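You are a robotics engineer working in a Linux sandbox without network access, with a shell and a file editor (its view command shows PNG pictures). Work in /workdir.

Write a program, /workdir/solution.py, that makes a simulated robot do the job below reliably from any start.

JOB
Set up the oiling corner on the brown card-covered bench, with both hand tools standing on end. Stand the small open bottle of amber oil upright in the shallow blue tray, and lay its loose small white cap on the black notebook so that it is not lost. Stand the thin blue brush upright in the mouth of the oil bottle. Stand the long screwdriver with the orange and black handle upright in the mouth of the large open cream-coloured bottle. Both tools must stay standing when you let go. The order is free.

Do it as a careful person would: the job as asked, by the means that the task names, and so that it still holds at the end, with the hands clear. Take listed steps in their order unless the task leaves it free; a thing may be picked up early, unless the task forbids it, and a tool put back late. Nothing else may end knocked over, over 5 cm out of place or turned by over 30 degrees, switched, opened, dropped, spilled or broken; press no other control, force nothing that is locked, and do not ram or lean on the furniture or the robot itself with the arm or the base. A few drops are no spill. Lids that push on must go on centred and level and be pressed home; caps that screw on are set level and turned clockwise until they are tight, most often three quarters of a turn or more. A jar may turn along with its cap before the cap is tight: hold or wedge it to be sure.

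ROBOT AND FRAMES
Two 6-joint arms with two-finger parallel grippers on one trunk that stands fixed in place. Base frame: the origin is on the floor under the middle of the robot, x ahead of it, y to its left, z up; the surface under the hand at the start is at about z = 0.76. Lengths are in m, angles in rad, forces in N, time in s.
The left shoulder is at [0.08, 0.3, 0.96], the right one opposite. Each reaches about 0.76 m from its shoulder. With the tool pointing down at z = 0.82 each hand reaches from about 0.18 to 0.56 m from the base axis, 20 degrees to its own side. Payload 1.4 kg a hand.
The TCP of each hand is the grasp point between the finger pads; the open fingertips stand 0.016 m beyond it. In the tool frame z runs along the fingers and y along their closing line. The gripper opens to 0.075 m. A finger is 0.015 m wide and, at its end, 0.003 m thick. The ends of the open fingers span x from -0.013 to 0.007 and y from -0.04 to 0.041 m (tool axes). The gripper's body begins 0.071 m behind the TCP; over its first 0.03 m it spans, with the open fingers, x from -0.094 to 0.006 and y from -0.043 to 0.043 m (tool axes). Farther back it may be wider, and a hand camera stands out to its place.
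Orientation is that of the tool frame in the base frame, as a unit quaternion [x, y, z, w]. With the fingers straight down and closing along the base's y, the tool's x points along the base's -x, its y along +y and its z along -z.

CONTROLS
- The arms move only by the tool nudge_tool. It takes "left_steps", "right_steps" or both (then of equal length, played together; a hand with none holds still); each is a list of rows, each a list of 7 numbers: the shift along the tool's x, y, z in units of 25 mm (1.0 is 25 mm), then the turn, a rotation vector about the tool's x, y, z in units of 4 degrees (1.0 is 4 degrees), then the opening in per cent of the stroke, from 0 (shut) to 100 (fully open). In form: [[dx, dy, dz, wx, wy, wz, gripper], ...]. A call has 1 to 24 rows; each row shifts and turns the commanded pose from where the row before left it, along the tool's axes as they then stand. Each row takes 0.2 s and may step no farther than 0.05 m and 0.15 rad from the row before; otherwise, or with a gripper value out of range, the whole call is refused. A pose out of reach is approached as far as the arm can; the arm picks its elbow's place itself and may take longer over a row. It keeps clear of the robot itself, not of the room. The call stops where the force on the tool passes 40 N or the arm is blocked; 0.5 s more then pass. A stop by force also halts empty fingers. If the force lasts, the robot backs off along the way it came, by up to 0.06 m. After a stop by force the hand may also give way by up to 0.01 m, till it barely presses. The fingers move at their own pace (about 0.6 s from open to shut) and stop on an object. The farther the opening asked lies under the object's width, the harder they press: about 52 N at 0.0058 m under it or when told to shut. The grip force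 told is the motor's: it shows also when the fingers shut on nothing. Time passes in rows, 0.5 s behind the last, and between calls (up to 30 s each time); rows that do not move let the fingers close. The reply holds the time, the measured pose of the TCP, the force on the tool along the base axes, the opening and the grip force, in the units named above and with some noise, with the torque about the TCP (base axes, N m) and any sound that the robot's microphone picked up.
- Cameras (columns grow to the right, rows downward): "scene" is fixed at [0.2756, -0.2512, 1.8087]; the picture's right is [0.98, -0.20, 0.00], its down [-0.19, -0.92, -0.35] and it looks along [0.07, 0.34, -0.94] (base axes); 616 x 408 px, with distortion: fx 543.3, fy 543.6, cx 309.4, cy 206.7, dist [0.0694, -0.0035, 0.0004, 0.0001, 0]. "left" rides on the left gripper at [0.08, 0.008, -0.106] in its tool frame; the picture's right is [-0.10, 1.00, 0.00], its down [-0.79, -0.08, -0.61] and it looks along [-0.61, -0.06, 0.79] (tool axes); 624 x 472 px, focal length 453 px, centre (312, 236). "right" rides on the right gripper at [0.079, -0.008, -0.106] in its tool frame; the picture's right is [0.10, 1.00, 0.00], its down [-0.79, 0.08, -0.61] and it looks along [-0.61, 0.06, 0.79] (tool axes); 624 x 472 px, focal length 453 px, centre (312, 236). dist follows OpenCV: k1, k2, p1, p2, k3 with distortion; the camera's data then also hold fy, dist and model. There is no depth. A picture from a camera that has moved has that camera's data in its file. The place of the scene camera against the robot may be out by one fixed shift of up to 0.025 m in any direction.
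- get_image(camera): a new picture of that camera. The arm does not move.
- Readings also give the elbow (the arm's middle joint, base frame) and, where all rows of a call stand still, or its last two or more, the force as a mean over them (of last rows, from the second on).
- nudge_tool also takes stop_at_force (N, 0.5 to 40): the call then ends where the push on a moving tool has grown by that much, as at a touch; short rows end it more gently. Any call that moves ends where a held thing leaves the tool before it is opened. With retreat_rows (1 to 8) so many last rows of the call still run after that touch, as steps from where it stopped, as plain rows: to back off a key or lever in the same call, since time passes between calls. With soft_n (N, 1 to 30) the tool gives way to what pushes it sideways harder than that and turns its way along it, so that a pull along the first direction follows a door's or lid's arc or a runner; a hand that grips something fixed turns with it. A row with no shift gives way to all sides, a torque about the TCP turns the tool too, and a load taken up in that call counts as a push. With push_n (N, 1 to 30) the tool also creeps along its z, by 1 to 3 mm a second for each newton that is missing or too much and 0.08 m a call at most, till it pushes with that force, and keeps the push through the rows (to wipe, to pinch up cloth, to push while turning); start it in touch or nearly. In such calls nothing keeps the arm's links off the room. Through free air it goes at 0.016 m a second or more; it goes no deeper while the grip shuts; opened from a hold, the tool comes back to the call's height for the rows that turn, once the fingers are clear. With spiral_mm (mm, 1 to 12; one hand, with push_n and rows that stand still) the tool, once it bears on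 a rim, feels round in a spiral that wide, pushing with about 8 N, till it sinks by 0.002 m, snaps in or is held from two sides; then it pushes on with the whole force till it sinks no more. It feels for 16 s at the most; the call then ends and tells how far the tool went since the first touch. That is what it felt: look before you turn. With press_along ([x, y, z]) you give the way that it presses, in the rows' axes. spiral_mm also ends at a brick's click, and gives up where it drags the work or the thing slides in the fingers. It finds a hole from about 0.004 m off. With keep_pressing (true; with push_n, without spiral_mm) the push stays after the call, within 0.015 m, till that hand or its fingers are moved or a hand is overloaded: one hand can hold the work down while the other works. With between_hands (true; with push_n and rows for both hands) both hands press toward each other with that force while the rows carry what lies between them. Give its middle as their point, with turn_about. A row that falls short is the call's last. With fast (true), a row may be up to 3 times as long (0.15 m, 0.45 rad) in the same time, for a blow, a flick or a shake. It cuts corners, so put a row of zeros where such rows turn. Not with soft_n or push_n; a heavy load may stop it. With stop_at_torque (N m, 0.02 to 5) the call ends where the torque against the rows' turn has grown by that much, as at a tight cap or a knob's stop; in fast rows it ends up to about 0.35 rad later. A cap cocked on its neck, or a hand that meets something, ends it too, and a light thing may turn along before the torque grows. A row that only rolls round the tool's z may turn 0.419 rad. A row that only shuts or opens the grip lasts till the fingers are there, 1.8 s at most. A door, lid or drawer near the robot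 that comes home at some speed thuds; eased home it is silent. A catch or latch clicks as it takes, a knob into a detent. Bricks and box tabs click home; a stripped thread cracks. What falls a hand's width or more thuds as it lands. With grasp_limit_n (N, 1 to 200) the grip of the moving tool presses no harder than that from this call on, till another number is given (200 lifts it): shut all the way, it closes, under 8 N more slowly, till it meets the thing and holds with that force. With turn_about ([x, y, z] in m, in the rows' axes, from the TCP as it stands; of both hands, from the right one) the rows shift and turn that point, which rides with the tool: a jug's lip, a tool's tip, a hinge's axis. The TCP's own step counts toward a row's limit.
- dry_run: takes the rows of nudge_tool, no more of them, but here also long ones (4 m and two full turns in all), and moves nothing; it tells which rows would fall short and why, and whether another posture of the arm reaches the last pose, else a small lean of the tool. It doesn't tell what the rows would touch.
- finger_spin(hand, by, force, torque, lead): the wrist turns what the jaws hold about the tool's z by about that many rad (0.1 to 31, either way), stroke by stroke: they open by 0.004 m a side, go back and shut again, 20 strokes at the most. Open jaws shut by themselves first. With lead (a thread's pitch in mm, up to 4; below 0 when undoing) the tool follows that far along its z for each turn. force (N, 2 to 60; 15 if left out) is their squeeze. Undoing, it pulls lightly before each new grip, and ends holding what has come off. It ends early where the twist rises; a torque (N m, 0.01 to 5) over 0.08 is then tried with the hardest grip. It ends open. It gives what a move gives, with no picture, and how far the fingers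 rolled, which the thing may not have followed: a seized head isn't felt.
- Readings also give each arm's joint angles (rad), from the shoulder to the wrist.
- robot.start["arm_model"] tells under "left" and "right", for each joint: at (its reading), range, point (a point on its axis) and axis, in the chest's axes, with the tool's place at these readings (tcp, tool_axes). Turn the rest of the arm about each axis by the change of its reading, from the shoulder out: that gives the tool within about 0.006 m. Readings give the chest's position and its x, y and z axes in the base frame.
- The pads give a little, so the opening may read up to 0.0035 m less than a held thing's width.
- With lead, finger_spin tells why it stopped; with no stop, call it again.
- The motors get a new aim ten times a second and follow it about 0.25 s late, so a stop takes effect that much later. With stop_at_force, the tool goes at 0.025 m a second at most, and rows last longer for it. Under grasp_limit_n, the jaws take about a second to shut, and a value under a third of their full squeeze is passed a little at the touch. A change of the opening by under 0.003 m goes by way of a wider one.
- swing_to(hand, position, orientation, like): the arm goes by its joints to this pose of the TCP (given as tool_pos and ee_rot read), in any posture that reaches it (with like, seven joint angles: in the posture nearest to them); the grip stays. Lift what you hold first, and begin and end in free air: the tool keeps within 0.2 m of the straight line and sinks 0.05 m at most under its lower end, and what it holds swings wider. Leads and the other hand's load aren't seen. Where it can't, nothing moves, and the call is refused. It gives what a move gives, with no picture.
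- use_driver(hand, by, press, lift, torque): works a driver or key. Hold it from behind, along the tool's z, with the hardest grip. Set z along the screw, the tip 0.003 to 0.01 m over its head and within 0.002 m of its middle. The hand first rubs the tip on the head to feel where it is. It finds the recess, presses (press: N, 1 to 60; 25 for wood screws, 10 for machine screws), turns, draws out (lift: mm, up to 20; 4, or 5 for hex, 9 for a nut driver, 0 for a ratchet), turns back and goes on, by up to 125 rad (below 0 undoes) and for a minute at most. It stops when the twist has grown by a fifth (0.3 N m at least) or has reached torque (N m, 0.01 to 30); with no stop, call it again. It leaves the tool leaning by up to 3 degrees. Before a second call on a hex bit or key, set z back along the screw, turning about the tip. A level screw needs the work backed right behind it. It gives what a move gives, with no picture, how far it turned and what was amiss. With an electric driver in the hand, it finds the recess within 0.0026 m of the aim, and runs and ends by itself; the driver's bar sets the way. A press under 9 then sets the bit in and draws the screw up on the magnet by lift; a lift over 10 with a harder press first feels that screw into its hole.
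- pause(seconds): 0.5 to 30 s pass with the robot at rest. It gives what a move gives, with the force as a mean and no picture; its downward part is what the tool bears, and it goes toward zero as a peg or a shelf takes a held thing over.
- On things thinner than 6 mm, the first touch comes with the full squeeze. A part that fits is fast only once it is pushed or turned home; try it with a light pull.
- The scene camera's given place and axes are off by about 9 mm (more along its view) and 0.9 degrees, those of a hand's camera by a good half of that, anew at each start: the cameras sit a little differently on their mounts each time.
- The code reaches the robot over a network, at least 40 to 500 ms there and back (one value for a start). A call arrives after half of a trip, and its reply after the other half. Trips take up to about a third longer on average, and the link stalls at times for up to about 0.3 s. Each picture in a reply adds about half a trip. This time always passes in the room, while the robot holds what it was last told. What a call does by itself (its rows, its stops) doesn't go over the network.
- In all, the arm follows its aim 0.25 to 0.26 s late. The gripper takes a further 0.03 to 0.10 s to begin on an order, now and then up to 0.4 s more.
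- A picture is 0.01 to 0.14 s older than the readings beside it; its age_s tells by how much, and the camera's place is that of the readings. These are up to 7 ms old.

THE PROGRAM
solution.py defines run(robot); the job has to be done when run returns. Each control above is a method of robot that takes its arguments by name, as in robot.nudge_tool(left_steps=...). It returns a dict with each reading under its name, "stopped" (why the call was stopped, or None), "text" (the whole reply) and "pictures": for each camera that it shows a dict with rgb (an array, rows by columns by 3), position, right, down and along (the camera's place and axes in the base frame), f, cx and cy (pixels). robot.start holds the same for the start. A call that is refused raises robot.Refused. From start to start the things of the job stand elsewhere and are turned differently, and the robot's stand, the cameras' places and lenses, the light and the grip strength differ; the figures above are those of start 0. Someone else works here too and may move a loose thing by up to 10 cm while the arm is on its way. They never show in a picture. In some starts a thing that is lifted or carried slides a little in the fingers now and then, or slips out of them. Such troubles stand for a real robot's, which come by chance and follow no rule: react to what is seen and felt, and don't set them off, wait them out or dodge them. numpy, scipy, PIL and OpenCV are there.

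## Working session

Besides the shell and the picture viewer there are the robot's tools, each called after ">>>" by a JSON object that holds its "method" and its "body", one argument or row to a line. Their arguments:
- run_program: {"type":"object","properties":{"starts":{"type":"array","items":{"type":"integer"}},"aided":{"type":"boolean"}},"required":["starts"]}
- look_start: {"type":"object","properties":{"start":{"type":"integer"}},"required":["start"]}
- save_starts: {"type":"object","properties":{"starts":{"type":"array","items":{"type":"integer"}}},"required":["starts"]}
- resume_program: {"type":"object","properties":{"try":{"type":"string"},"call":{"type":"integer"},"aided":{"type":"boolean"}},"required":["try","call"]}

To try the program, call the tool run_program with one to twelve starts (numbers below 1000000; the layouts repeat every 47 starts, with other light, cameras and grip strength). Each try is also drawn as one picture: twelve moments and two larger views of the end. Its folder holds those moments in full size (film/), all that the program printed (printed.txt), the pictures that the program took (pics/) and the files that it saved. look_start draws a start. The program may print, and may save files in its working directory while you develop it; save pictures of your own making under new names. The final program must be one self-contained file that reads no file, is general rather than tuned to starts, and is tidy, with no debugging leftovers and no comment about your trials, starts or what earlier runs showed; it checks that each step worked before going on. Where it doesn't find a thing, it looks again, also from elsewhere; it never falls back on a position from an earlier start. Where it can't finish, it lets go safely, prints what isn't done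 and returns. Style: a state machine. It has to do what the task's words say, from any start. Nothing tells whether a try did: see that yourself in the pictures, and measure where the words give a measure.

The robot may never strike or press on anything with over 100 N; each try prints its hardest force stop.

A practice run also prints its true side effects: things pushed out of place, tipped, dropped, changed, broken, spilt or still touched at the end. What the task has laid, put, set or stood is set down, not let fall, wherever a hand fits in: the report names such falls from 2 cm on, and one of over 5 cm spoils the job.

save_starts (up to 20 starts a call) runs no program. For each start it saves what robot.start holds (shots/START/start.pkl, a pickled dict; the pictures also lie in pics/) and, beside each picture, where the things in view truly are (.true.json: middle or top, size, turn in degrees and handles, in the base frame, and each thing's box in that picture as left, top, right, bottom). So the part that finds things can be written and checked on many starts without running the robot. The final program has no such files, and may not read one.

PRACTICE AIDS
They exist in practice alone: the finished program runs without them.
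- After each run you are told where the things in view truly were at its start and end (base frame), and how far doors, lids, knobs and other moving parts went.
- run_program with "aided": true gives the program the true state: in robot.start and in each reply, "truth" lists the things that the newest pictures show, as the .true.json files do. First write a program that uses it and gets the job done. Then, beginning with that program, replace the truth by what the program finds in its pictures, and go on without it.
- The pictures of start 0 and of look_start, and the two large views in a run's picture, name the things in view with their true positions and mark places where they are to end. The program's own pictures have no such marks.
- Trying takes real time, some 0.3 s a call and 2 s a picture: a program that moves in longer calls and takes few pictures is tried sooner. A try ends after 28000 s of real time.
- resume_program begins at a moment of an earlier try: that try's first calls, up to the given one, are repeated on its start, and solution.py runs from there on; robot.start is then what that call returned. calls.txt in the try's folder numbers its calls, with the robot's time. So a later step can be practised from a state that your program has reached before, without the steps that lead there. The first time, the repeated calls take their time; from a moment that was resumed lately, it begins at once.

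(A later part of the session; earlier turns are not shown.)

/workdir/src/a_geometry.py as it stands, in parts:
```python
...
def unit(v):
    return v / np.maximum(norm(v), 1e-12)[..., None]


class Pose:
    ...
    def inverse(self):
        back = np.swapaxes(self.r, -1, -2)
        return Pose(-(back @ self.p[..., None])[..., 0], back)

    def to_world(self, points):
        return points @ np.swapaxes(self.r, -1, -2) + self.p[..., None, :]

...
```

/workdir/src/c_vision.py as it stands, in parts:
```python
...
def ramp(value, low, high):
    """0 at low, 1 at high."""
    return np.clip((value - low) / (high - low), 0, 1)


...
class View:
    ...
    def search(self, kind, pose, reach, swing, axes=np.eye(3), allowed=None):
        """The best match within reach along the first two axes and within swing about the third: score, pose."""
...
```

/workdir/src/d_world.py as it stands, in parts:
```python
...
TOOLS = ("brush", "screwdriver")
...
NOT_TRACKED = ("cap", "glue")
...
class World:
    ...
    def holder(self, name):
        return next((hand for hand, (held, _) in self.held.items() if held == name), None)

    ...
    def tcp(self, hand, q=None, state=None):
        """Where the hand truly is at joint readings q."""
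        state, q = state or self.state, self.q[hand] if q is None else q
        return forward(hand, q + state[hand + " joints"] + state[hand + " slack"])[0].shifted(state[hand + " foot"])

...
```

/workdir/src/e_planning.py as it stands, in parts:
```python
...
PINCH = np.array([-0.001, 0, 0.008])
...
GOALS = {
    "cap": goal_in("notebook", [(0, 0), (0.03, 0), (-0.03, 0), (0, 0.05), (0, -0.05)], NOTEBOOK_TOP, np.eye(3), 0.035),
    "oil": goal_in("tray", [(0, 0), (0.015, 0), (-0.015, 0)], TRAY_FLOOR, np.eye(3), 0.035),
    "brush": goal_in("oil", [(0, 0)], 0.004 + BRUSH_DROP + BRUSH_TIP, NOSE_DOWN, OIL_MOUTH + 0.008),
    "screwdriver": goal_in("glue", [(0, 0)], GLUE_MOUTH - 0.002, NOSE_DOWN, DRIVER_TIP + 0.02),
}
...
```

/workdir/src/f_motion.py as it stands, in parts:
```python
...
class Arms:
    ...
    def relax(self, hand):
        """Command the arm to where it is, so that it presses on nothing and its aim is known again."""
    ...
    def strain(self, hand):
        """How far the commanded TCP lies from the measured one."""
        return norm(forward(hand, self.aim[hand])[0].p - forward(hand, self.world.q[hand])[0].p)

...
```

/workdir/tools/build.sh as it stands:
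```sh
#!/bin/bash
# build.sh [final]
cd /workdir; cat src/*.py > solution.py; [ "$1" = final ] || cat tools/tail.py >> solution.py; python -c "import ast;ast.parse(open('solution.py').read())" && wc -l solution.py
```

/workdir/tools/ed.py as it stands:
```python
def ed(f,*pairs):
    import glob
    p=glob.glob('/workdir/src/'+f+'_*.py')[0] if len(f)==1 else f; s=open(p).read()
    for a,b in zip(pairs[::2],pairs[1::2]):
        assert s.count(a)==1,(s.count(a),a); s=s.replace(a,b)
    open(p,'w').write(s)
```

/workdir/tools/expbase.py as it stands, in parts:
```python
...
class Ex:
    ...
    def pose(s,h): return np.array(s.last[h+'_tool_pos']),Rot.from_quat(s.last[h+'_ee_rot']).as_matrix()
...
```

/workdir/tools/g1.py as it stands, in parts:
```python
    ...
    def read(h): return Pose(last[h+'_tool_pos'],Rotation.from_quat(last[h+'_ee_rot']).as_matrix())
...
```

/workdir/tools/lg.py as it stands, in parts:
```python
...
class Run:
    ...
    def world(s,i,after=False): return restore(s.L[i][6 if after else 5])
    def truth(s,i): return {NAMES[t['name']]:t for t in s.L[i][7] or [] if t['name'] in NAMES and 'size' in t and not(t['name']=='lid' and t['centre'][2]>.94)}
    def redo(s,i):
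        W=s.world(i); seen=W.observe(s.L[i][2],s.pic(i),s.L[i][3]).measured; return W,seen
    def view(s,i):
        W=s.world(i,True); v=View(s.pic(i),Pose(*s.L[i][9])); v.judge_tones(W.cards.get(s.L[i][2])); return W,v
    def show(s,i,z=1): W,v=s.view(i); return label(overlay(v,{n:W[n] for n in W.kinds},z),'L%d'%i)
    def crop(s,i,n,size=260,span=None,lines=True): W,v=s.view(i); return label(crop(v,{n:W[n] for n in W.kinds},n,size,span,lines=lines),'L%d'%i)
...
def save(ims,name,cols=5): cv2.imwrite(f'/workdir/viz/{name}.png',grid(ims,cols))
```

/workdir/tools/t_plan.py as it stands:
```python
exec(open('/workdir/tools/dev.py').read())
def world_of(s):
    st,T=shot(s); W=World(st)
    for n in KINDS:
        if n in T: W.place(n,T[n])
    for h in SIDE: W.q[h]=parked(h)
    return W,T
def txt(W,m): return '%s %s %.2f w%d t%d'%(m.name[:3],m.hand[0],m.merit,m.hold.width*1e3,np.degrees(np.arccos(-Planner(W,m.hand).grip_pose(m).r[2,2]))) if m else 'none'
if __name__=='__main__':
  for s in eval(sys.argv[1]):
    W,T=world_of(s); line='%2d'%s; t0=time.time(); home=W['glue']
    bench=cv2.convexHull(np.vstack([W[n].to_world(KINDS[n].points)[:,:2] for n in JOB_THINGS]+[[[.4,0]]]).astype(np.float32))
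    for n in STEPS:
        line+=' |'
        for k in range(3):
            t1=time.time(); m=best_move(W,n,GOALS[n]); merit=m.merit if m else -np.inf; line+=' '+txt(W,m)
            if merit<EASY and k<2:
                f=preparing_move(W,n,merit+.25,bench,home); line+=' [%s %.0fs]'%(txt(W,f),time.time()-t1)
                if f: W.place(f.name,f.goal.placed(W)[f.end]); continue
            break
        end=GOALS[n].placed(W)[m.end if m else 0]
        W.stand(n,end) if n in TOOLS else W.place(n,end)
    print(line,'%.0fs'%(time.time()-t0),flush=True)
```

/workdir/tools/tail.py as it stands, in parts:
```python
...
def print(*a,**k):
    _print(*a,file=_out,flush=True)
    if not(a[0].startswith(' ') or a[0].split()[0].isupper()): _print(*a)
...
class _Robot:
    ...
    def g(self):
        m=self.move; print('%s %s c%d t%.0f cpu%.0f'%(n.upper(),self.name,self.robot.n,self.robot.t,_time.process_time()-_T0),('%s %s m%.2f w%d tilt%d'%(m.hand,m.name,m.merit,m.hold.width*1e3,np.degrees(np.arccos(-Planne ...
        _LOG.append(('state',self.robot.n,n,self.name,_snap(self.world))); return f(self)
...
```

```bash
cd /workdir; export OMP_NUM_THREADS=1 OPENBLAS_NUM_THREADS=1
sed 's#^exec(open(./workdir/tools/dev.py.).read())#exec(open("/workdir/tools/dev.py").read().replace("compile(src()","compile(src().replace(sys.argv[2],sys.argv[3])"))#' tools/t_plan.py > tools/t_planv.py
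(python tools/t_planv.py "(9,14,36,19,5,28)" "FOREARM_BEND + 0.45" "FOREARM_BEND + 0.35" > /tmp/p1.txt & python tools/t_planv.py "(9,14,36,19,5,28)" "0.035 * spin" "0.039 * spin" > /tmp/p2.txt; wait); cat /tmp/p1.txt; echo; cat /tmp/p2.txt
```

```text
 9 | cap l 1.81 w28 t29 | none [glu l 0.13 w27 t90 9s] oil r 0.70 w22 t50 [none 4s] | bru r 1.62 w9 t35 | scr l 1.53 w32 t4 20s
14 | cap l 1.79 w28 t29 | none [glu l 0.70 w27 t70 9s] oil r 0.93 w22 t50 [none 8s] | bru l 1.67 w9 t35 | scr r 1.78 w32 t25 24s
36 | cap l 1.80 w28 t29 | none [glu l 0.95 w27 t59 10s] oil r 1.15 w22 t59 | bru r 1.71 w9 t35 | scr r 1.73 w32 t30 17s
19 | cap l 1.80 w28 t29 | oil r 0.78 w22 t29 [none 5s] | bru r 1.77 w9 t35 | scr r 1.87 w32 t10 11s
 5 | cap l 1.79 w28 t29 | oil r 1.08 w22 t29 [none 3s] | bru r 1.43 w9 t4 | scr r 1.87 w32 t10 10s
28 | cap l 1.81 w28 t29 | oil r 0.97 w22 t59 [none 4s] | bru l 1.69 w9 t35 | scr r 1.83 w32 t10 10s

 9 | cap l 1.81 w28 t29 | none [glu l 0.13 w27 t90 7s] oil r 0.33 w22 t70 [glu l 0.70 w27 t70 5s] oil r 0.69 w22 t70 | bru r 1.57 w9 t30 | scr l 1.51 w32 t10 20s
14 | cap l 1.79 w28 t29 | none [glu l 0.48 w27 t80 8s] oil r 1.17 w22 t59 | bru l 1.67 w9 t35 | scr r 1.78 w32 t25 15s
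36 | cap l 1.80 w28 t29 | none [glu l 0.95 w27 t59 7s] oil r 1.14 w22 t40 | bru r 1.71 w9 t35 | scr r 1.75 w32 t25 14s
19 | cap l 1.80 w28 t29 | oil r 0.78 w22 t29 [none 3s] | bru r 1.77 w9 t35 | scr r 1.87 w32 t10 10s
 5 | cap l 1.79 w28 t29 | oil r 1.08 w22 t29 [none 3s] | bru r 1.43 w9 t4 | scr r 1.87 w32 t10 9s
28 | cap l 1.81 w28 t29 | oil r 0.97 w22 t59 [none 4s] | bru l 1.69 w9 t35 | scr r 1.83 w32 t10 10s
```

```bash
cd /workdir/tools; python - <<'E'
from ed import ed
ed('a','FOREARM_BEND + 0.45','FOREARM_BEND + 0.38')
ed('e','0.035 * spin','0.037 * spin')
E
cd ..; tools/build.sh
```

```text
1637 solution.py
```

>>> {"method": "run_program", "body": {
  "starts": [2,5,13,16,8,6],
  "aided": true
}}

```text
start 2: the program ran to its end; ended at 437 s after 240 calls; force stops 0; side effects: none; picture: runs/021_start2/film.png
truly, at the start (base frame, m): small oil bottle middle [0.554, -0.186, 0.809], turned 32.0 degrees; bobbin tray middle [0.42, 0.01, 0.769], turned 90.0 degrees; small lint brush middle [0.29, -0.129, 0.764], turned 107.0 degrees; cross screwdriver middle [0.236, -0.05, 0.777], turned -91.0 degrees; large glue bottle middle [0.458, -0.124, 0.846], turned 98.0 degrees; lid middle [0.32, 0.06, 0.768], turned 90.0 degrees; tally book middle [0.264, 0.217, 0.768], turned -93.0 degrees; masking tape roll middle [0.382, -0.2, 0.782], turned 90.0 degrees; shoe upper middle [0.528, 0.211, 0.829], its own corners [[0.536, 0.293, 0.813], [0.472, 0.272, 0.814], [0.517, 0.112, 0.813], [0.594, 0.137, 0.811]], 100% lying open; shoe upper middle [0.527, 0.211, 0.826], its own corners [[0.536, 0.293, 0.811], [0.472, 0.272, 0.81], [0.517, 0.112, 0.81], [0.593, 0.137, 0.809]], 100% lying open; shoe upper middle [0.527, 0.211, 0.824],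 its own corners [[0.536, 0.293, 0.807], [0.472, 0.272, 0.808], [0.517, 0.112, 0.807], [0.593, 0.137, 0.807]], 100% lying open; shoe upper middle [0.527, 0.211, 0.821], its own corners [[0.536, 0.293, 0.805], [0.472, 0.272, 0.805], [0.517, 0.112, 0.804], [0.593, 0.137, 0.804]], 100% lying open; shoe upper middle [0.528, 0.211, 0.818], its own corners [[0.536, 0.293, 0.802], [0.472, 0.272, 0.802], [0.518, 0.112, 0.802], [0.593, 0.137, 0.802]], 100% lying open; shoe upper middle [0.528, 0.211, 0.816], its own corners [[0.536, 0.293, 0.8], [0.473, 0.272, 0.8], [0.518, 0.112, 0.8], [0.593, 0.137, 0.8]], 100% lying open; red basket middle [0.577, 0.196, 0.814], turned 108.0 degrees; black insole board pack middle [0.577, 0.196, 0.782], turned 108.0 degrees
truly, at the end (base frame, m): small oil bottle middle [0.419, 0.011, 0.814], turned 67.0 degrees; bobbin tray middle [0.42, 0.01, 0.769], turned 90.0 degrees; small lint brush middle [0.42, 0.011, 0.825], turned 180.0 degrees; cross screwdriver middle [0.455, -0.123, 0.928], turned 160.0 degrees; large glue bottle middle [0.458, -0.124, 0.846], turned 98.0 degrees; lid middle [0.272, 0.217, 0.781], turned 117.0 degrees; tally book middle [0.264, 0.217, 0.768], turned -92.0 degrees; masking tape roll middle [0.382, -0.2, 0.782], turned 90.0 degrees
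end t437 calls 240 cpu 59

start 5: the program ran to its end; ended at 452 s after 242 calls; force stops 0; side effects: none; picture: runs/021_start5/film.png
truly, at the start (base frame, m): small oil bottle middle [0.605, -0.231, 0.809], turned 91.0 degrees; bobbin tray middle [0.47, -0.09, 0.769], turned 90.0 degrees; small lint brush middle [0.354, -0.207, 0.764], turned -83.0 degrees; cross screwdriver middle [0.297, -0.104, 0.777], turned -81.0 degrees; large glue bottle middle [0.508, -0.224, 0.846], turned 98.0 degrees; lid middle [0.37, -0.04, 0.768], turned 90.0 degrees; tally book middle [0.325, 0.148, 0.768], turned 167.0 degrees; masking tape roll middle [0.432, -0.3, 0.782], turned 90.0 degrees; strap snippet middle [0.378, -0.112, 0.762], its own corners [[0.386, -0.121, 0.762], [0.383, -0.102, 0.762], [0.369, -0.104, 0.762], [0.372, -0.123, 0.762]], 100% lying open; shoe upper middle [0.578, 0.111, 0.829], its own corners [[0.586, 0.193, 0.813], [0.522, 0.172, 0.814], [0.567, 0.012, 0.813], [0.644, 0.037, 0.811]], 100% lying open; shoe upper middle [0.577, 0.111, 0.826], its own corners [[0.586, 0.193, 0.811], [0.522, 0.172, 0.81], [0.567, 0.012, 0.81], [0.643, 0.037, 0.809]], 100% lying open; shoe upper middle [0.577, 0.111, 0.824], its own corners [[0.586, 0.193, 0.807], [0.522, 0.172, 0.808], [0.567, 0.012, 0.807], [0.643, 0.037, 0.807]], 100% lying open; shoe upper middle [0.577, 0.111, 0.821], its own corners [[0.586, 0.193, 0.805], [0.522, 0.172, 0.805], [0.567, 0.012, 0.804], [0.643, 0.037, 0.804]], 100% lying open; shoe upper middle [0.578, 0.111, 0.818], its own corners [[0.586, 0.193, 0.802], [0.522, 0.172, 0.802], [0.568, 0.012, 0.802], [0.643, 0.037, 0.802]], 100% lying open; shoe upper middle [0.578, 0.111, 0.816], its own corners [[0.586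, 0.193, 0.8], [0.523, 0.172, 0.8], [0.568, 0.012, 0.8], [0.643, 0.037, 0.8]], 100% lying open; small tape roll middle [0.675, -0.317, 0.766], turned 90.0 degrees
truly, at the end (base frame, m): small oil bottle middle [0.472, -0.094, 0.814], turned 97.0 degrees; bobbin tray middle [0.47, -0.09, 0.769], turned 90.0 degrees; small lint brush middle [0.474, -0.095, 0.825], turned 179.0 degrees; cross screwdriver middle [0.502, -0.223, 0.93], turned -169.0 degrees; large glue bottle middle [0.508, -0.224, 0.846], turned 98.0 degrees; lid middle [0.323, 0.149, 0.781], turned 92.0 degrees; tally book middle [0.325, 0.148, 0.768], turned 167.0 degrees; masking tape roll middle [0.432, -0.3, 0.782], turned 90.0 degrees
carry: the right arm stopped: stopped in row 12 (right hand): the held thing left the tool; the commanded pose is now the measured one
end t452 calls 242 cpu 56

start 13: the program ran to its end; ended at 467 s after 262 calls; force stops 0; side effects: none; picture: runs/021_start13/film.png
truly, at the start (base frame, m): small oil bottle middle [0.56, -0.221, 0.809], turned -104.0 degrees; bobbin tray middle [0.47, 0.01, 0.769], turned 90.0 degrees; small lint brush middle [0.38, -0.035, 0.766], turned -126.0 degrees; cross screwdriver middle [0.295, -0.057, 0.775], turned 93.0 degrees; large glue bottle middle [0.508, -0.124, 0.846], turned 98.0 degrees; lid middle [0.37, 0.06, 0.768], turned 90.0 degrees; tally book middle [0.35, 0.22, 0.768], turned 180.0 degrees; masking tape roll middle [0.432, -0.2, 0.782], turned 90.0 degrees; shoe upper middle [0.578, 0.211, 0.829], its own corners [[0.586, 0.293, 0.813], [0.522, 0.272, 0.814], [0.567, 0.112, 0.813], [0.644, 0.137, 0.811]], 100% lying open; shoe upper middle [0.577, 0.211, 0.826], its own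 corners [[0.586, 0.293, 0.811], [0.522, 0.272, 0.81], [0.567, 0.112, 0.81], [0.643, 0.137, 0.809]], 100% lying open; shoe upper middle [0.577, 0.211, 0.824], its own corners [[0.586, 0.293, 0.807], [0.522, 0.272, 0.808], [0.567, 0.112, 0.807], [0.643, 0.137, 0.807]], 100% lying open; shoe upper middle [0.577, 0.211, 0.821], its own corners [[0.586, 0.293, 0.805], [0.522, 0.272, 0.805], [0.567, 0.112, 0.804], [0.643, 0.137, 0.804]], 100% lying open; shoe upper middle [0.578, 0.211, 0.818], its own corners [[0.586, 0.293, 0.802], [0.522, 0.272, 0.802], [0.568, 0.112, 0.802], [0.643, 0.137, 0.802]], 100% lying open; shoe upper middle [0.578, 0.211, 0.816], its own corners [[0.586, 0.293, 0.8], [0.523, 0.272, 0.8], [0.568, 0.112, 0.8], [0.643, 0.137, 0.8]], 100% lying open; red basket middle [0.627, 0.196, 0.814], turned 108.0 degrees; black insole board pack middle [0.627, 0.196, 0.782], turned 108.0 degrees
truly, at the end (base frame, m): small oil bottle middle [0.472, 0.006, 0.814], turned -82.0 degrees; bobbin tray middle [0.47, 0.01, 0.769], turned 90.0 degrees; small lint brush middle [0.474, 0.009, 0.825], turned 98.0 degrees; cross screwdriver middle [0.507, -0.122, 0.93], turned -12.0 degrees; large glue bottle middle [0.508, -0.124, 0.846], turned 98.0 degrees; lid middle [0.348, 0.218, 0.781], turned 108.0 degrees; tally book middle [0.35, 0.22, 0.768], turned 180.0 degrees; masking tape roll middle [0.432, -0.2, 0.782], turned 90.0 degrees
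end t466 calls 262 cpu 58

start 16: the program ran to its end; ended at 456 s after 232 calls; force stops 0; side effects: none; picture: runs/021_start16/film.png
truly, at the start (base frame, m): small oil bottle middle [0.646, -0.142, 0.809], turned 90.0 degrees; bobbin tray middle [0.47, 0.01, 0.769], turned 90.0 degrees; small lint brush middle [0.374, -0.071, 0.766], turned -90.0 degrees; cross screwdriver middle [0.307, -0.002, 0.777], turned 82.0 degrees; large glue bottle middle [0.548, -0.149, 0.846], turned 1.0 degrees; lid middle [0.37, 0.06, 0.768], turned 90.0 degrees; tally book middle [0.322, 0.245, 0.768], turned 175.0 degrees; masking tape roll middle [0.432, -0.2, 0.782], turned 90.0 degrees; shoe upper middle [0.578, 0.211, 0.829], its own corners [[0.586, 0.293, 0.813], [0.522, 0.272, 0.814], [0.567, 0.112, 0.813], [0.644, 0.137, 0.811]], 100% lying open; shoe upper middle [0.577, 0.211, 0.826], its own corners [[0.586, 0.293, 0.811], [0.522, 0.272, 0.81], [0.567, 0.112, 0.81], [0.643, 0.137, 0.809]], 100% lying open; shoe upper middle [0.577, 0.211, 0.824], its own corners [[0.586, 0.293, 0.807], [0.522, 0.272, 0.808], [0.567, 0.112, 0.807], [0.643, 0.137, 0.807]], 100% lying open; shoe upper middle [0.577, 0.211, 0.821], its own corners [[0.586, 0.293, 0.805], [0.522, 0.272, 0.805], [0.567, 0.112, 0.804], [0.643, 0.137, 0.804]], 100% lying open; shoe upper middle [0.578, 0.211, 0.818], its own corners [[0.586, 0.293, 0.802], [0.522, 0.272, 0.802], [0.568, 0.112, 0.802], [0.643, 0.137, 0.802]], 100% lying open; shoe upper middle [0.578, 0.211, 0.816], its own corners [[0.586, 0.293, 0.8], [0.523, 0.272, 0.8], [0.568, 0.112, 0.8], [0.643, 0.137, 0.8]], 100% lying open; red basket middle [0.627, 0.196, 0.814], turned 108.0 degrees; black insole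 board pack middle [0.627, 0.196, 0.782], turned 108.0 degrees
truly, at the end (base frame, m): small oil bottle middle [0.468, 0.012, 0.814], turned 104.0 degrees; bobbin tray middle [0.47, 0.01, 0.769], turned 90.0 degrees; small lint brush middle [0.47, 0.012, 0.825], turned 180.0 degrees; cross screwdriver middle [0.515, -0.129, 0.93], turned -135.0 degrees; large glue bottle middle [0.522, -0.129, 0.846], turned 2.0 degrees; lid middle [0.32, 0.244, 0.781], turned 142.0 degrees; tally book middle [0.322, 0.245, 0.768], turned 175.0 degrees; masking tape roll middle [0.432, -0.2, 0.782], turned 90.0 degrees
end t456 calls 232 cpu 54

start 8: the program ran to its end; ended at 490 s after 242 calls; force stops 0; side effects: none; picture: runs/021_start8/film.png
truly, at the start (base frame, m): small oil bottle middle [0.696, -0.242, 0.809], turned 90.0 degrees; bobbin tray middle [0.52, -0.09, 0.769], turned 90.0 degrees; small lint brush middle [0.425, -0.143, 0.766], turned 134.0 degrees; cross screwdriver middle [0.35, -0.12, 0.777], turned 90.0 degrees; large glue bottle middle [0.597, -0.287, 0.846], turned 37.0 degrees; lid middle [0.42, -0.04, 0.768], turned 90.0 degrees; tally book middle [0.4, 0.12, 0.768], turned 180.0 degrees; masking tape roll middle [0.482, -0.3, 0.782], turned 90.0 degrees; strap snippet middle [0.428, -0.112, 0.762], its own corners [[0.436, -0.121, 0.762], [0.433, -0.102, 0.762], [0.419, -0.104, 0.762], [0.422, -0.123, 0.762]], 100% lying open; shoe upper middle [0.628, 0.111, 0.829], its own corners [[0.636, 0.193, 0.813], [0.572, 0.172, 0.814], [0.617, 0.012, 0.813], [0.694, 0.037, 0.811]], 100% lying open; shoe upper middle [0.627, 0.111, 0.826], its own corners [[0.636, 0.193, 0.811], [0.572, 0.172, 0.81], [0.617, 0.012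, 0.81], [0.693, 0.037, 0.809]], 100% lying open; shoe upper middle [0.627, 0.111, 0.821], its own corners [[0.636, 0.193, 0.805], [0.572, 0.172, 0.805], [0.617, 0.012, 0.804], [0.693, 0.037, 0.804]], 100% lying open; shoe upper middle [0.628, 0.111, 0.816], its own corners [[0.636, 0.193, 0.8], [0.573, 0.172, 0.8], [0.618, 0.012, 0.8], [0.693, 0.037, 0.8]], 100% lying open; small tape roll middle [0.725, -0.317, 0.766], turned 90.0 degrees; red basket middle [0.677, 0.096, 0.814], turned 108.0 degrees; black insole board pack middle [0.677, 0.096, 0.782], turned 108.0 degrees
truly, at the end (base frame, m): small oil bottle middle [0.526, -0.095, 0.814], turned 99.0 degrees; bobbin tray middle [0.52, -0.09, 0.769], turned 90.0 degrees; small lint brush middle [0.527, -0.092, 0.824], turned 163.0 degrees; cross screwdriver middle [0.577, -0.325, 0.928], turned -59.0 degrees; large glue bottle middle [0.579, -0.322, 0.846], turned 37.0 degrees; lid middle [0.398, 0.119, 0.781], turned 130.0 degrees; tally book middle [0.4, 0.12, 0.768], turned -180.0 degrees; masking tape roll middle [0.482, -0.3, 0.782], turned 90.0 degrees
end t489 calls 242 cpu 65

start 6: the program ran to its end; ended at 451 s after 245 calls; force stops 0; side effects: none; picture: runs/021_start6/film.png
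truly, at the start (base frame, m): small oil bottle middle [0.58, -0.242, 0.809], turned 83.0 degrees; bobbin tray middle [0.47, -0.04, 0.769], turned 90.0 degrees; small lint brush middle [0.357, -0.191, 0.764], turned -101.0 degrees; cross screwdriver middle [0.3, -0.07, 0.777], turned 90.0 degrees; large glue bottle middle [0.459, -0.157, 0.846], turned -179.0 degrees; lid middle [0.37, 0.01, 0.768], turned 90.0 degrees; tally book middle [0.285, 0.226, 0.768], turned -173.0 degrees; masking tape roll middle [0.432, -0.25, 0.782], turned 90.0 degrees; shoe upper middle [0.578, 0.161, 0.829], its own corners [[0.586, 0.243, 0.813], [0.522, 0.222, 0.814], [0.567, 0.062, 0.813], [0.644, 0.087, 0.811]], 100% lying open; shoe upper middle [0.577, 0.161, 0.826], its own corners [[0.586, 0.243, 0.811], [0.522, 0.222, 0.81], [0.567, 0.062, 0.81], [0.643, 0.087, 0.809]], 100% lying open; shoe upper middle [0.577, 0.161, 0.824], its own corners [[0.586, 0.243, 0.807], [0.522, 0.222, 0.808], [0.567, 0.062, 0.807], [0.643, 0.087, 0.807]], 100% lying open; shoe upper middle [0.577, 0.161, 0.821], its own corners [[0.586, 0.243, 0.805], [0.522, 0.222, 0.805], [0.567, 0.062, 0.804], [0.643, 0.087, 0.804]], 100% lying open; shoe upper middle [0.578, 0.161, 0.818], its own corners [[0.586, 0.243, 0.802], [0.522, 0.222, 0.802], [0.568, 0.062, 0.802], [0.643, 0.087, 0.802]], 100% lying open; shoe upper middle [0.578, 0.161, 0.816], its own corners [[0.586, 0.243, 0.8], [0.523, 0.222, 0.8], [0.568, 0.062, 0.8], [0.643, 0.087, 0.8]], 100% lying open; strap snippet middle [0.378, -0.062, 0.762], its own corners [[0.386, -0.071, 0.762], [0.383, -0.052, 0.762], [0.369, -0.054, 0.762], [0.372, -0.073, 0.762]], 100% lying open; red basket middle [0.627, 0.146, 0.814], turned 108.0 degrees
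truly, at the end (base frame, m): small oil bottle middle [0.468, -0.04, 0.814], turned 93.0 degrees; bobbin tray middle [0.47, -0.04, 0.769], turned 90.0 degrees; small lint brush middle [0.469, -0.041, 0.825], turned 118.0 degrees; cross screwdriver middle [0.457, -0.159, 0.929], turned -90.0 degrees; large glue bottle middle [0.459, -0.157, 0.846], turned -179.0 degrees; lid middle [0.285, 0.227, 0.781], turned 115.0 degrees; tally book middle [0.285, 0.226, 0.768], turned -173.0 degrees; masking tape roll middle [0.432, -0.25, 0.782], turned 90.0 degrees
carry: no clear way for the blue brush
let_go: the right arm did not get where it was sent
end t450 calls 245 cpu 74
```

```bash
cd /workdir; export OMP_NUM_THREADS=1 OPENBLAS_NUM_THREADS=1; python tools/t_truth.py 021 | cut -c1-200; grep -B12 -A12 "^carry: the right" runs/021_start5/dev.txt | cut -c1-140; grep -B10 -A32 "^carry: no clear" runs/021_start6/dev.txt | cut -c1-140; grep -c RELAX runs/021*/dev.txt
```

```text
021_start13
  END oil-tray [ 2. -4.] cap-nb [-2. -2. 13.] brush [ 2.  3. 11.] 90 scr [-1.  2. 84.] 92
021_start16
  END oil-tray [-2.  2.] cap-nb [-2. -1. 13.] brush [ 2.  0. 11.] 90 scr [-7.  0. 84.] 89
021_start2
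  END oil-tray [-1.  1.] cap-nb [ 8.  0. 13.] brush [ 1.  0. 11.] 90 scr [-3.  1. 82.] 87
021_start5
  END oil-tray [ 2. -4.] cap-nb [-2.  1. 13.] brush [ 2. -1. 11.] 90 scr [-6.  1. 84.] 79
021_start6
  END oil-tray [-2.  0.] cap-nb [ 0.  1. 13.] brush [ 1. -1. 11.] 93 scr [-2. -2. 83.] 96
021_start8
  L19 c63 choose/cap notebook [   0.4      0.12     0.768 -180.   ] d [   0.    0.    0. -360.]
  END oil-tray [ 6. -5.] cap-nb [-2. -1. 13.] brush [ 1.  3. 10.] 90 scr [-2. -3. 82.] 99
   L21 c70 s tra+1.00/1.0 not+0.99/1.0 glu~0.58/0.2 cap+0.95/1.0 scr+0.89/1.0 bru+0.91/1.0
   L22 c71 r glu-0.38/0.3 oil+0.45/0.3
      settle 3.0: 4.5 1.5 strain 4.1 err [-0.  -0.3  1.5]
      settle 3.0: 37.2 1.3 strain 4.0 err [ 1.   0.7 -0.4]
   L23 c74 r 
      settle 1.7: 13.0 4.2 9.6 1.7 strain 10.4 err [-0.   1.6  0.6]
      settle 2.0: 10.0 9.7 3.8 strain 8.5 err [-2.9 -1.3 -2.1]
GRASP oil c79 t160 cpu29  
      settle 4.0: 25.0 1.3 strain 6.6 err [-1.2  0.1 -0.2]
   L24 c82 r oil+0.44/0.3
CARRY oil c82 t164 cpu29 width 0.0218 
      TEXT ["right joints allow a turn about the tool's z of: [1.222, -2.793]", 'stopped in row 12 (right hand): the held thing left the too
carry: the right arm stopped: stopped in row 12 (right hand): the held thing left the tool; the commanded pose is now the measured one
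RECOVER oil c83 t168 cpu30  
CHOOSE oil c84 t169 cpu30  
   L25 c86 s tra+0.99/1.0 not+0.99/1.0 glu+0.93/1.0 oil!0.75/0.0 cap+0.96/1.0 scr+0.91/1.0 bru+0.93/1.0
FIND oil c86 t172 cpu31  
PLAN oil c86 t172 cpu31  
REACH oil c86 t172 cpu33 right oil m1.68 w52 tilt59 
   L26 c89 s tra+0.99/1.0 not+0.99/1.0 glu+0.97/1.0 oil+0.62/0.9 cap+0.95/1.0 scr+0.90/1.0 bru+0.93/1.0
   L27 c90 r oil~0.39/0.9
      settle 3.0: 2.8 strain 7.1 err [ 2.7 -0.1 -0.7]
      settle 3.0: 33.7 3.3 1.0 strain 1.8 err [ 0.5  0.7 -0.5]
   L28 c93 r oil+0.43/1.0
      settle 1.7: 12.2 0.8 strain 1.6 err [-0.1  0.7 -0.4]
   L31 c94 r scr+0.77/0.5 bru+0.90/1.0
      settle 3.0: 4.3 1.5 strain 3.8 err [ 0.  -0.4 -1.4]
      settle 3.0: 35.1 1.5 strain 4.3 err [-0.7  0.4  1.3]
   L32 c97 r scr+0.79/0.4 bru+0.91/1.0
      settle 1.7: 15.1 1.5 strain 4.3 err [ 1.3 -0.7 -0.3]
      settle 3.5: 10.4 1.1 strain 4.9 err [-0.3 -0.7  0.8]
GRASP brush c99 t197 cpu38  
      settle 4.0: 40.0 1.1 strain 4.2 err [ 0.3 -0.2 -1. ]
   L33 c102 r not-0.45/0.4 scr+0.65/1.0 bru+0.59/0.4
CARRY brush c102 t200 cpu39 width 0.0075 
carry: no clear way for the blue brush
RECOVER brush c102 t200 cpu39  
   L34 c103 s tra+0.93/1.0 not+0.95/1.0 glu+0.94/1.0 oil+0.81/1.0 cap+0.95/1.0 scr+0.86/1.0
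CARRY brush c103 t200 cpu39 width 0.0075 
   L35 c105 r not-0.44/0.9 cap-0.25/1.0 scr+0.61/1.0 bru+0.58/0.5
ALIGN brush c105 t206 cpu40 width 0.0075 
   L36 c106 s tra+0.93/1.0 not+0.95/1.0 glu+0.96/1.0 oil+0.82/1.0 cap+0.94/1.0 scr+0.85/1.0
      settle 1.5: 3.1 1.6 1.5 strain 3.0 err [-0.4  0.8 -1.2]
LOWER brush c108 t209 cpu41  
      settle 2.0: 11.8 0.9 strain 2.4 err [-0.2 -0.9  0. ]
      settle 2.0: 13.0 4.8 4.4 4.4 strain 15.1 err [-1.5  1.2  3.9]
      settle 1.5: 11.1 10.4 strain 25.3 err [-1.2  0.9 10.2]
LET_GO brush c113 t214 cpu41 width 0.0075 
      RELAX right
let_go: the right arm did not get where it was sent
RECOVER brush c116 t217 cpu41  
CHOOSE brush c117 t220 cpu41  
   L37 c119 s tra+0.95/1.0 not+0.95/1.0 glu+0.95/1.0 oil+0.81/1.0 cap+0.95/1.0 scr+0.86/1.0 bru+0.89/1.0
FIND brush c119 t224 cpu41  
PLAN brush c119 t224 cpu41  
REACH brush c119 t224 cpu50 right brush m1.44 w9 tilt25 
   L38 c121 s tra+0.93/1.0 not+0.95/1.0 glu+0.96/1.0 oil+0.80/0.9 cap+0.95/1.0 scr+0.88/0.9 bru+0.96/0.7
   L39 c122 r tra-0.58/0.2 not~0.47/0.3 scr+0.78/0.6 bru+0.94/1.0
      settle 3.0: 2.9 strain 3.4 err [-0.3 -2.8 -0.5]
      settle 3.0: 36.7 1.3 strain 4.5 err [0.7 0.3 1.1]
   L40 c124 r not-0.30/0.2 scr+0.75/0.4 bru+0.94/1.0
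      settle 1.7: 15.7 1.0 strain 4.1 err [ 0.1  0.2 -0.3]
      settle 3.5: 10.0 2.1 strain 4.3 err [ 0.3 -0.4  2.1]
GRASP brush c126 t244 cpu52  
      settle 4.0: 40.0 3.1 strain 5.3 err [-0.2 -0.5 -3.1]
   L41 c129 r not-0.50/0.6 cap-0.55/1.0 scr+0.72/1.0 bru+0.72/0.4
CARRY brush c129 t247 cpu52 width 0.0075 
   L42 c131 r tra+0.62/0.2 not~0.51/0.2 bru+0.68/0.3
runs/021_start13/dev.txt:0
runs/021_start16/dev.txt:0
runs/021_start2/dev.txt:0
runs/021_start5/dev.txt:1
runs/021_start6/dev.txt:1
runs/021_start8/dev.txt:0
```

```bash
cd /workdir; export OMP_NUM_THREADS=1 OPENBLAS_NUM_THREADS=1; cat > /tmp/a.py <<'E'
exec(open('/workdir/tools/lg.py').read())
R=Run('021_start6'); Q=Run('021_start5')
for i in (33,35,41,42):
    for a in (0,1):
        W=R.world(i,a); g=W.held['right'][1]; ax=g.r[:,0]; d=PINCH-g.p; print(i,a,g.p*1e3,ax,'pinch off',(d-ax*(d@ax))*1e3,'along',d@ax*1e3)
ims=[R.show(33),R.show(35),R.show(41),Q.show(23),Q.show(27),Q.show(28)]
save([cv2.resize(i,(468,354)) for i in ims],'a',3)
E
python /tmp/a.py
```

```text
33 0 [-21.511   0.     29.806] [ 0.819  0.    -0.574] pinch off [-3.497 -0.    -4.995] along 29.309230769198194
33 1 [-35.899 -20.177  25.832] [ 0.764 -0.077 -0.641] pinch off [ 7.    22.979  5.59 ] along 36.53436546266606
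35 0 [-35.899 -20.177  25.832] [ 0.764 -0.077 -0.641] pinch off [ 7.    22.979  5.59 ] along 36.53436546266607
35 1 [-37.215 -19.842  25.409] [ 0.756 -0.073 -0.65 ] pinch off [ 8.033 22.546  6.826] along 37.26733316880293
41 0 [-24.748   0.     26.442] [ 0.906 -0.    -0.423] pinch off [-2.822  0.    -6.052] along 29.31665364410763
41 1 [-27.21   -0.696  23.356] [ 0.903  0.009 -0.429] pinch off [-1.127  0.413 -2.362] along 30.270023465108295
42 0 [-27.21   -0.696  23.356] [ 0.903  0.009 -0.429] pinch off [-1.127  0.413 -2.362] along 30.270023465108295
42 1 [-29.182  -0.752  23.055] [ 0.912  0.007 -0.411] pinch off [-0.89   0.518 -1.967] along 31.88253417161236
```

View /workdir/viz/a.png

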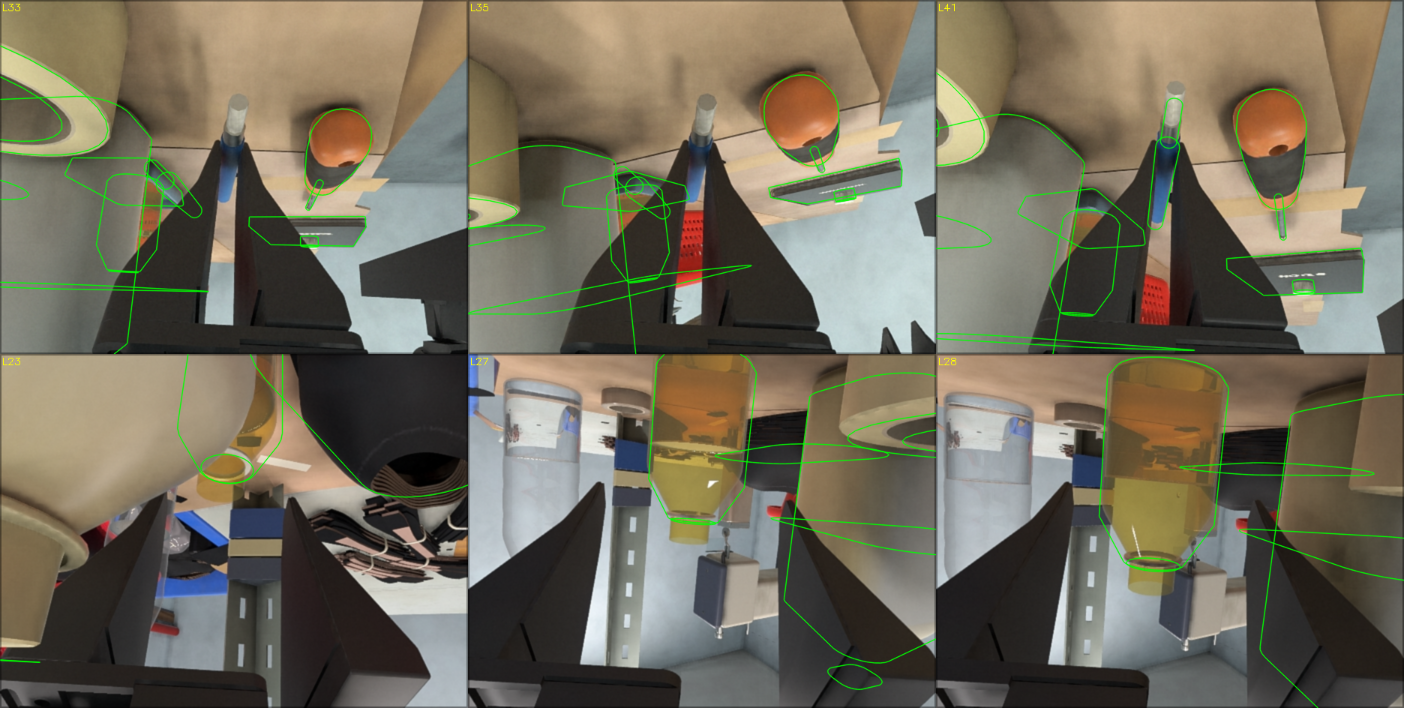

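```bash
cd /workdir/tools; python - <<'E'
from ed import ed
ed('c','''            if tone == "hole":
                shown = shown * ramp(unit(self.camera.p - pose.to_world(edge))[:, 2], 0.3, 0.6)
''','''            if tone in ("hole", "line"):
                shown = shown * ramp(unit(self.camera.p - pose.to_world(edge))[:, 2], 0.2, 0.55)
''')
ed('d','''            return view.search(kind, pose, reach + 0.008, 0.3, np.c_[across, np.cross(way, across), way]) + (shown,)
''','''            reach = (0.007 if self.holder(name) == camera else reach + 0.008, reach + 0.008)
            score, found = view.search(kind, pose, reach, 0.3, np.c_[across, np.cross(way, across), way])
            return score * (self.holder(name) != camera or self.between_fingers(camera, found)), found, shown
''',
'''    def take(self, hand, name, grip):''','''    def between_fingers(self, hand, pose):
        """Whether the held thing's axis would pass between the fingers if it had this pose."""
        grip = self.tcp(hand).inverse() @ pose
        axis = grip.r[:, 0 if self.held[hand][0] in TOOLS else 2]
        return abs(grip.p[1] + axis[1] * (axis @ (PINCH - grip.p))) < 0.005

    def take(self, hand, name, grip):''',
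'''            if name not in matches:
                self.state[name]''','''            if name not in matches or not self.between_fingers(hand, self[name]):
                self.state[name]''')
ed('e','PINCH = np.array([-0.001, 0, 0.008])\n','')
ed('a','STROKE = 0.075\n','STROKE = 0.075\nPINCH = np.array([-0.001, 0, 0.008])\n')
ed('g','''        self.arms.grip(move.hand, move.hold.opening)
        del world.held[move.hand]
        if move.goal.on_end:''','''        if not move.goal.on_end and self.arms.strain(move.hand) > 0.016:
            self.arms.relax(move.hand)
        self.arms.grip(move.hand, move.hold.opening)
        del world.held[move.hand]
        if move.goal.on_end:''')
E
cd ..; export OMP_NUM_THREADS=1 OPENBLAS_NUM_THREADS=1; cat > tools/t_grip.py <<'E'
# sideways offset of held things at the pinch, before/after each look (logged) and redone with the current source
exec(open('/workdir/tools/lg.py').read())
def off(W):
    h,(n,g)=next(iter(W.held.items())); ax=g.r[:,0 if n in TOOLS else 2]; d=g.p-PINCH; return n,h,(d-ax*(d@ax))[1]*1e3
for d in sorted(x.split('/')[-1] for a in sys.argv[1:] for x in glob.glob('/workdir/runs/'+a+'*') if glob.glob(x+'/log.pkl')):
    R=Run(d); line=d
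    for i,e in enumerate(R.L):
        if e[5]['held']:
            n,h,y=off(R.world(i,True))
            if n in NOT_TRACKED: continue
            W,seen=R.redo(i); line+=' %s%d%s:%.0f/%.0f%s'%(n[0],i,'o' if e[2]==h else e[2][0],y,off(W)[2],'' if (n in seen)==(n in e[8]) else '(+)' if n in seen else '(-)')
    print(line,flush=True)
E
python tools/t_grip.py 021
```

```text
021_start13 o24o:0/0 o25o:5/-0 o26s:5/5 o27l:6/5 b33o:0/0 b34o:0/0 b35s:0/0 b40o:-0/-0 b41o:-0/-0 b42s:-0/-0 b43l:3/3 b44l:1/1 s52o:0/0 s53o:0/0 s54s:0/0 s55l:-2/-2 s56l:-2/-2 s57l:-2/-2 s58s:-2/-2 s59l:-2/-2 s60l:1/1
021_start16 o31o:3/1 o32o:1/0 o33s:1/1 o34l:-8/1 b40o:-0/-0 b41o:-0/-0 b42s:-0/-0 b43r:0/0 b44r:1/1 s52o:-0/-0 s53o:-0/-0 s54s:-0/-0 s55l:-2/-2 s56l:-3/-3 s57s:-3/-3 s58l:-4/-4 s59l:-6/-4
021_start2 o24o:-0/-0 o25o:-0/-0 o26s:-0/-0 o27l:-7/-0 b33o:0/0 b34o:0/0 b35s:0/0 b40o:0/0 b41o:-0/-0 b42s:-0/-0 b43r:0/0 b44r:-0/-0 s52o:-1/-1 s53o:-0/-0 s54s:-0/-0 s55l:0/0 s56l:-0/-0 s57s:-0/-0 s58l:-0/-0 s59l:2/2
021_start5 o24o:-1/-1 o29o:1/-1 o30o:0/-0 o31s:0/0 o32l:2/2 b38o:0/0 b39o:0/0 b40s:0/0 b41l:-2/-2 b42l:1/1 s50o:-1/-1 s51o:1/1 s52s:1/1 s53l:3/3 s54l:3/3 s55s:3/3 s56l:1/1 s57l:-1/-1
021_start6 o24o:0/0 o25o:-0/-1 o26s:-0/-0 o27l:-0/-0 b33o:-23/-0 b34s:-23/-23 b35o:-23/-23(-) b36s:-23/-23 b41o:-0/-0 b42o:-1/0 b43s:-1/-1 b48o:0/0 b49o:0/0 b50s:0/0 b51r:-2/-2 b52r:-0/-0 s60o:-0/-0 s61o:-0/-0 s62s:-0/-0 s63l:0/0 s64l:1/1 s65s:1/1 s66l:0/0 s67l:2/2
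021_start8 o31o:-2/-2 o32o:2/2 o33s:2/2 o34l:2/4 b40o:-1/-1 b41o:-1/-1 b42s:-1/-1 b43l:-1/-1 b44l:-2/-2 s52o:-1/-1 s53o:-1/-1 s54s:-1/-1 s55l:-2/-2 s56l:-2/-2 s57s:-2/-2 s58l:-2/-2 s59l:-2/-2 s60l:-0/-0
```

```bash
cd /workdir; export OMP_NUM_THREADS=1 OPENBLAS_NUM_THREADS=1; cat > tools/t_held.py <<'E'
# error of (held thing - goal support) against the truth, after each look
exec(open('/workdir/tools/lg.py').read())
def cen(W,n): return W[n].to_world(np.array([{'oil':[0,0,.049],'brush':[.0125,0,0],'screwdriver':[0,0,0],'glue':[0,0,.085],'tray':[0,0,.008]}[n]]))[0]
for d in sorted(x.split('/')[-1] for a in sys.argv[1:] for x in glob.glob('/workdir/runs/'+a+'*') if glob.glob(x+'/log.pkl')):
    R=Run(d); line=d; T={}; was=None
    for i,e in enumerate(R.L):
        now=R.truth(i); T.update(now)
        if e[5]['held']:
            W=R.world(i,True); h,(n,g)=next(iter(W.held.items()))
            if n in NOT_TRACKED or n not in now or e[2] in(h,'scene') or n not in e[8]: continue
            s=GOALS[n].support; err=(cen(W,n)-cen(W,s))-(np.array(T[n]['centre'])-T[s]['centre'])
            line+=' %s%d%s'%(n[0],i,(err*1e3).round().astype(int).tolist())
    print(line.replace(', ',','),flush=True)
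E
python tools/t_held.py 021; grep -A40 "^ALIGN screwdriver" runs/021_start16/dev.txt | cut -c1-130 | head -32; cat > /tmp/a.py <<'E'
exec(open('/workdir/tools/lg.py').read())
R=Run('021_start16'); Q=Run('021_start2')
save([R.crop(i,'screwdriver',310,.075) for i in (55,56,58,59)]+[R.crop(34,'oil',310),Q.crop(27,'oil',310),R.crop(61,'screwdriver',310,.075),R.crop(62,'screwdriver',310,.075)],'a',4)
E
python /tmp/a.py
```

```text
021_start13 o27[1,7,4] b43[2,-2,0] b44[1,0,1] s55[4,2,4] s57[5,3,5] s59[2,4,6] s60[3,1,2]
021_start16 o34[4,-4,-2] b43[1,2,-1] b44[-1,0,1] s55[4,-2,0] s56[4,-1,2] s58[4,2,2] s59[12,1,4]
021_start2 o27[5,-4,-3] b43[3,0,0] b44[1,0,1] s55[5,-1,2] s56[5,-1,1] s58[4,-1,0] s59[4,-1,-1]
021_start5 o32[1,2,0] b41[2,-1,0] b42[1,3,2] s53[3,1,3] s54[5,0,2] s56[3,-1,1] s57[3,-3,0]
021_start6 o27[1,-1,-3] b51[0,1,0] b52[1,0,1] s63[6,-5,-1] s64[4,-5,0] s66[2,-2,1] s67[2,0,0]
021_start8 o34[1,6,5] b43[4,-2,0] b44[3,0,0] s55[5,1,1] s56[4,1,2] s58[3,3,2] s60[3,4,3]
ALIGN screwdriver c184 t357 cpu47 width 0.0322 
   L54 c185 s tra+0.91/0.9 not+0.99/1.0 oil+0.59/1.0 cap+0.96/1.0 bru+0.76/0.7
   L55 c188 l glu+0.88/0.8 scr+0.89/0.5 bru~0.49/0.3
   L56 c190 l glu+0.94/0.6 scr+0.90/1.0
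      settle 1.5: 9.1 4.9 3.1 1.8 2.3 4.1 1.3 strain 12.3 err [ 0.1 -0.3 -1.3]
LOWER screwdriver c196 t378 cpu48  
      settle 2.0: 21.5 1.3 strain 9.8 err [ 1.2  0.1 -0.6]
      settle 2.0: 22.3 1.0 strain 9.7 err [-0.5 -0.8 -0.5]
      settle 2.0: 22.4 4.5 0.6 strain 3.0 err [ 0.3 -0.4 -0.3]
      settle 2.0: 22.5 0.9 strain 3.0 err [-0.5 -0.7  0.3]
      settle 2.0: 23.1 1.0 strain 3.8 err [-0.1  0.1  1. ]
   L57 c203 s tra+0.88/0.7 not+0.98/0.7 oil+0.62/0.7 cap+0.97/1.0 bru~0.47/0.3
   L58 c204 l glu+0.87/0.5 scr+0.78/0.7
   L59 c207 l tra+0.81/0.4 glu+0.76/0.4 scr+0.63/0.7
      settle 0.8: 10.4 0.9 0.7 strain 2.0 err [ 0.5 -0.5  0.1]
      settle 1.5: 5.2 5.4 strain 7.9 err [0.9 1.2 5.2]
LET_GO screwdriver c210 t404 cpu49 width 0.0322 
CHOOSE screwdriver c212 t408 cpu49  lean 0.7
   L60 c216 s tra+0.94/0.9 not+1.00/1.0 glu+0.86/0.7 oil+0.57/1.0 cap+0.95/1.0 scr+0.62/0.8 bru+0.87/0.7
FIND screwdriver c216 t421 cpu50  
   L61 c219 r glu+0.81/0.5 oil+0.81/0.8 scr+0.92/0.7 bru+1.00/0.6
   L62 c221 r glu+0.72/0.6 scr+0.71/0.7
CHOOSE screwdriver c221 t430 cpu51  lean 12.0
   L63 c223 s tra+0.94/0.9 not+1.00/1.0 glu+0.83/0.6 oil+0.58/1.0 cap+0.95/1.0 scr+0.72/0.8 bru+0.86/0.7
FIND cap c223 t435 cpu51  
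CHOOSE cap c223 t435 cpu51  lean 12.5
   L64 c224 s tra+0.95/0.9 not+1.00/1.0 glu+0.85/0.6 oil+0.57/1.0 cap+0.95/1.0 scr+0.73/0.8 bru+0.90/0.7
FIND oil c224 t435 cpu52  
CHOOSE oil c224 t435 cpu52  lean 12.9
   L65 c225 s tra+0.95/0.9 not+1.00/1.0 glu+0.84/0.6 oil+0.57/1.0 cap+0.95/1.0 scr+0.74/0.8 bru+0.88/0.7
FIND brush c225 t435 cpu52  
   L66 c227 l glu-0.63/0.3 oil+0.75/0.4 bru+1.00/0.6
```

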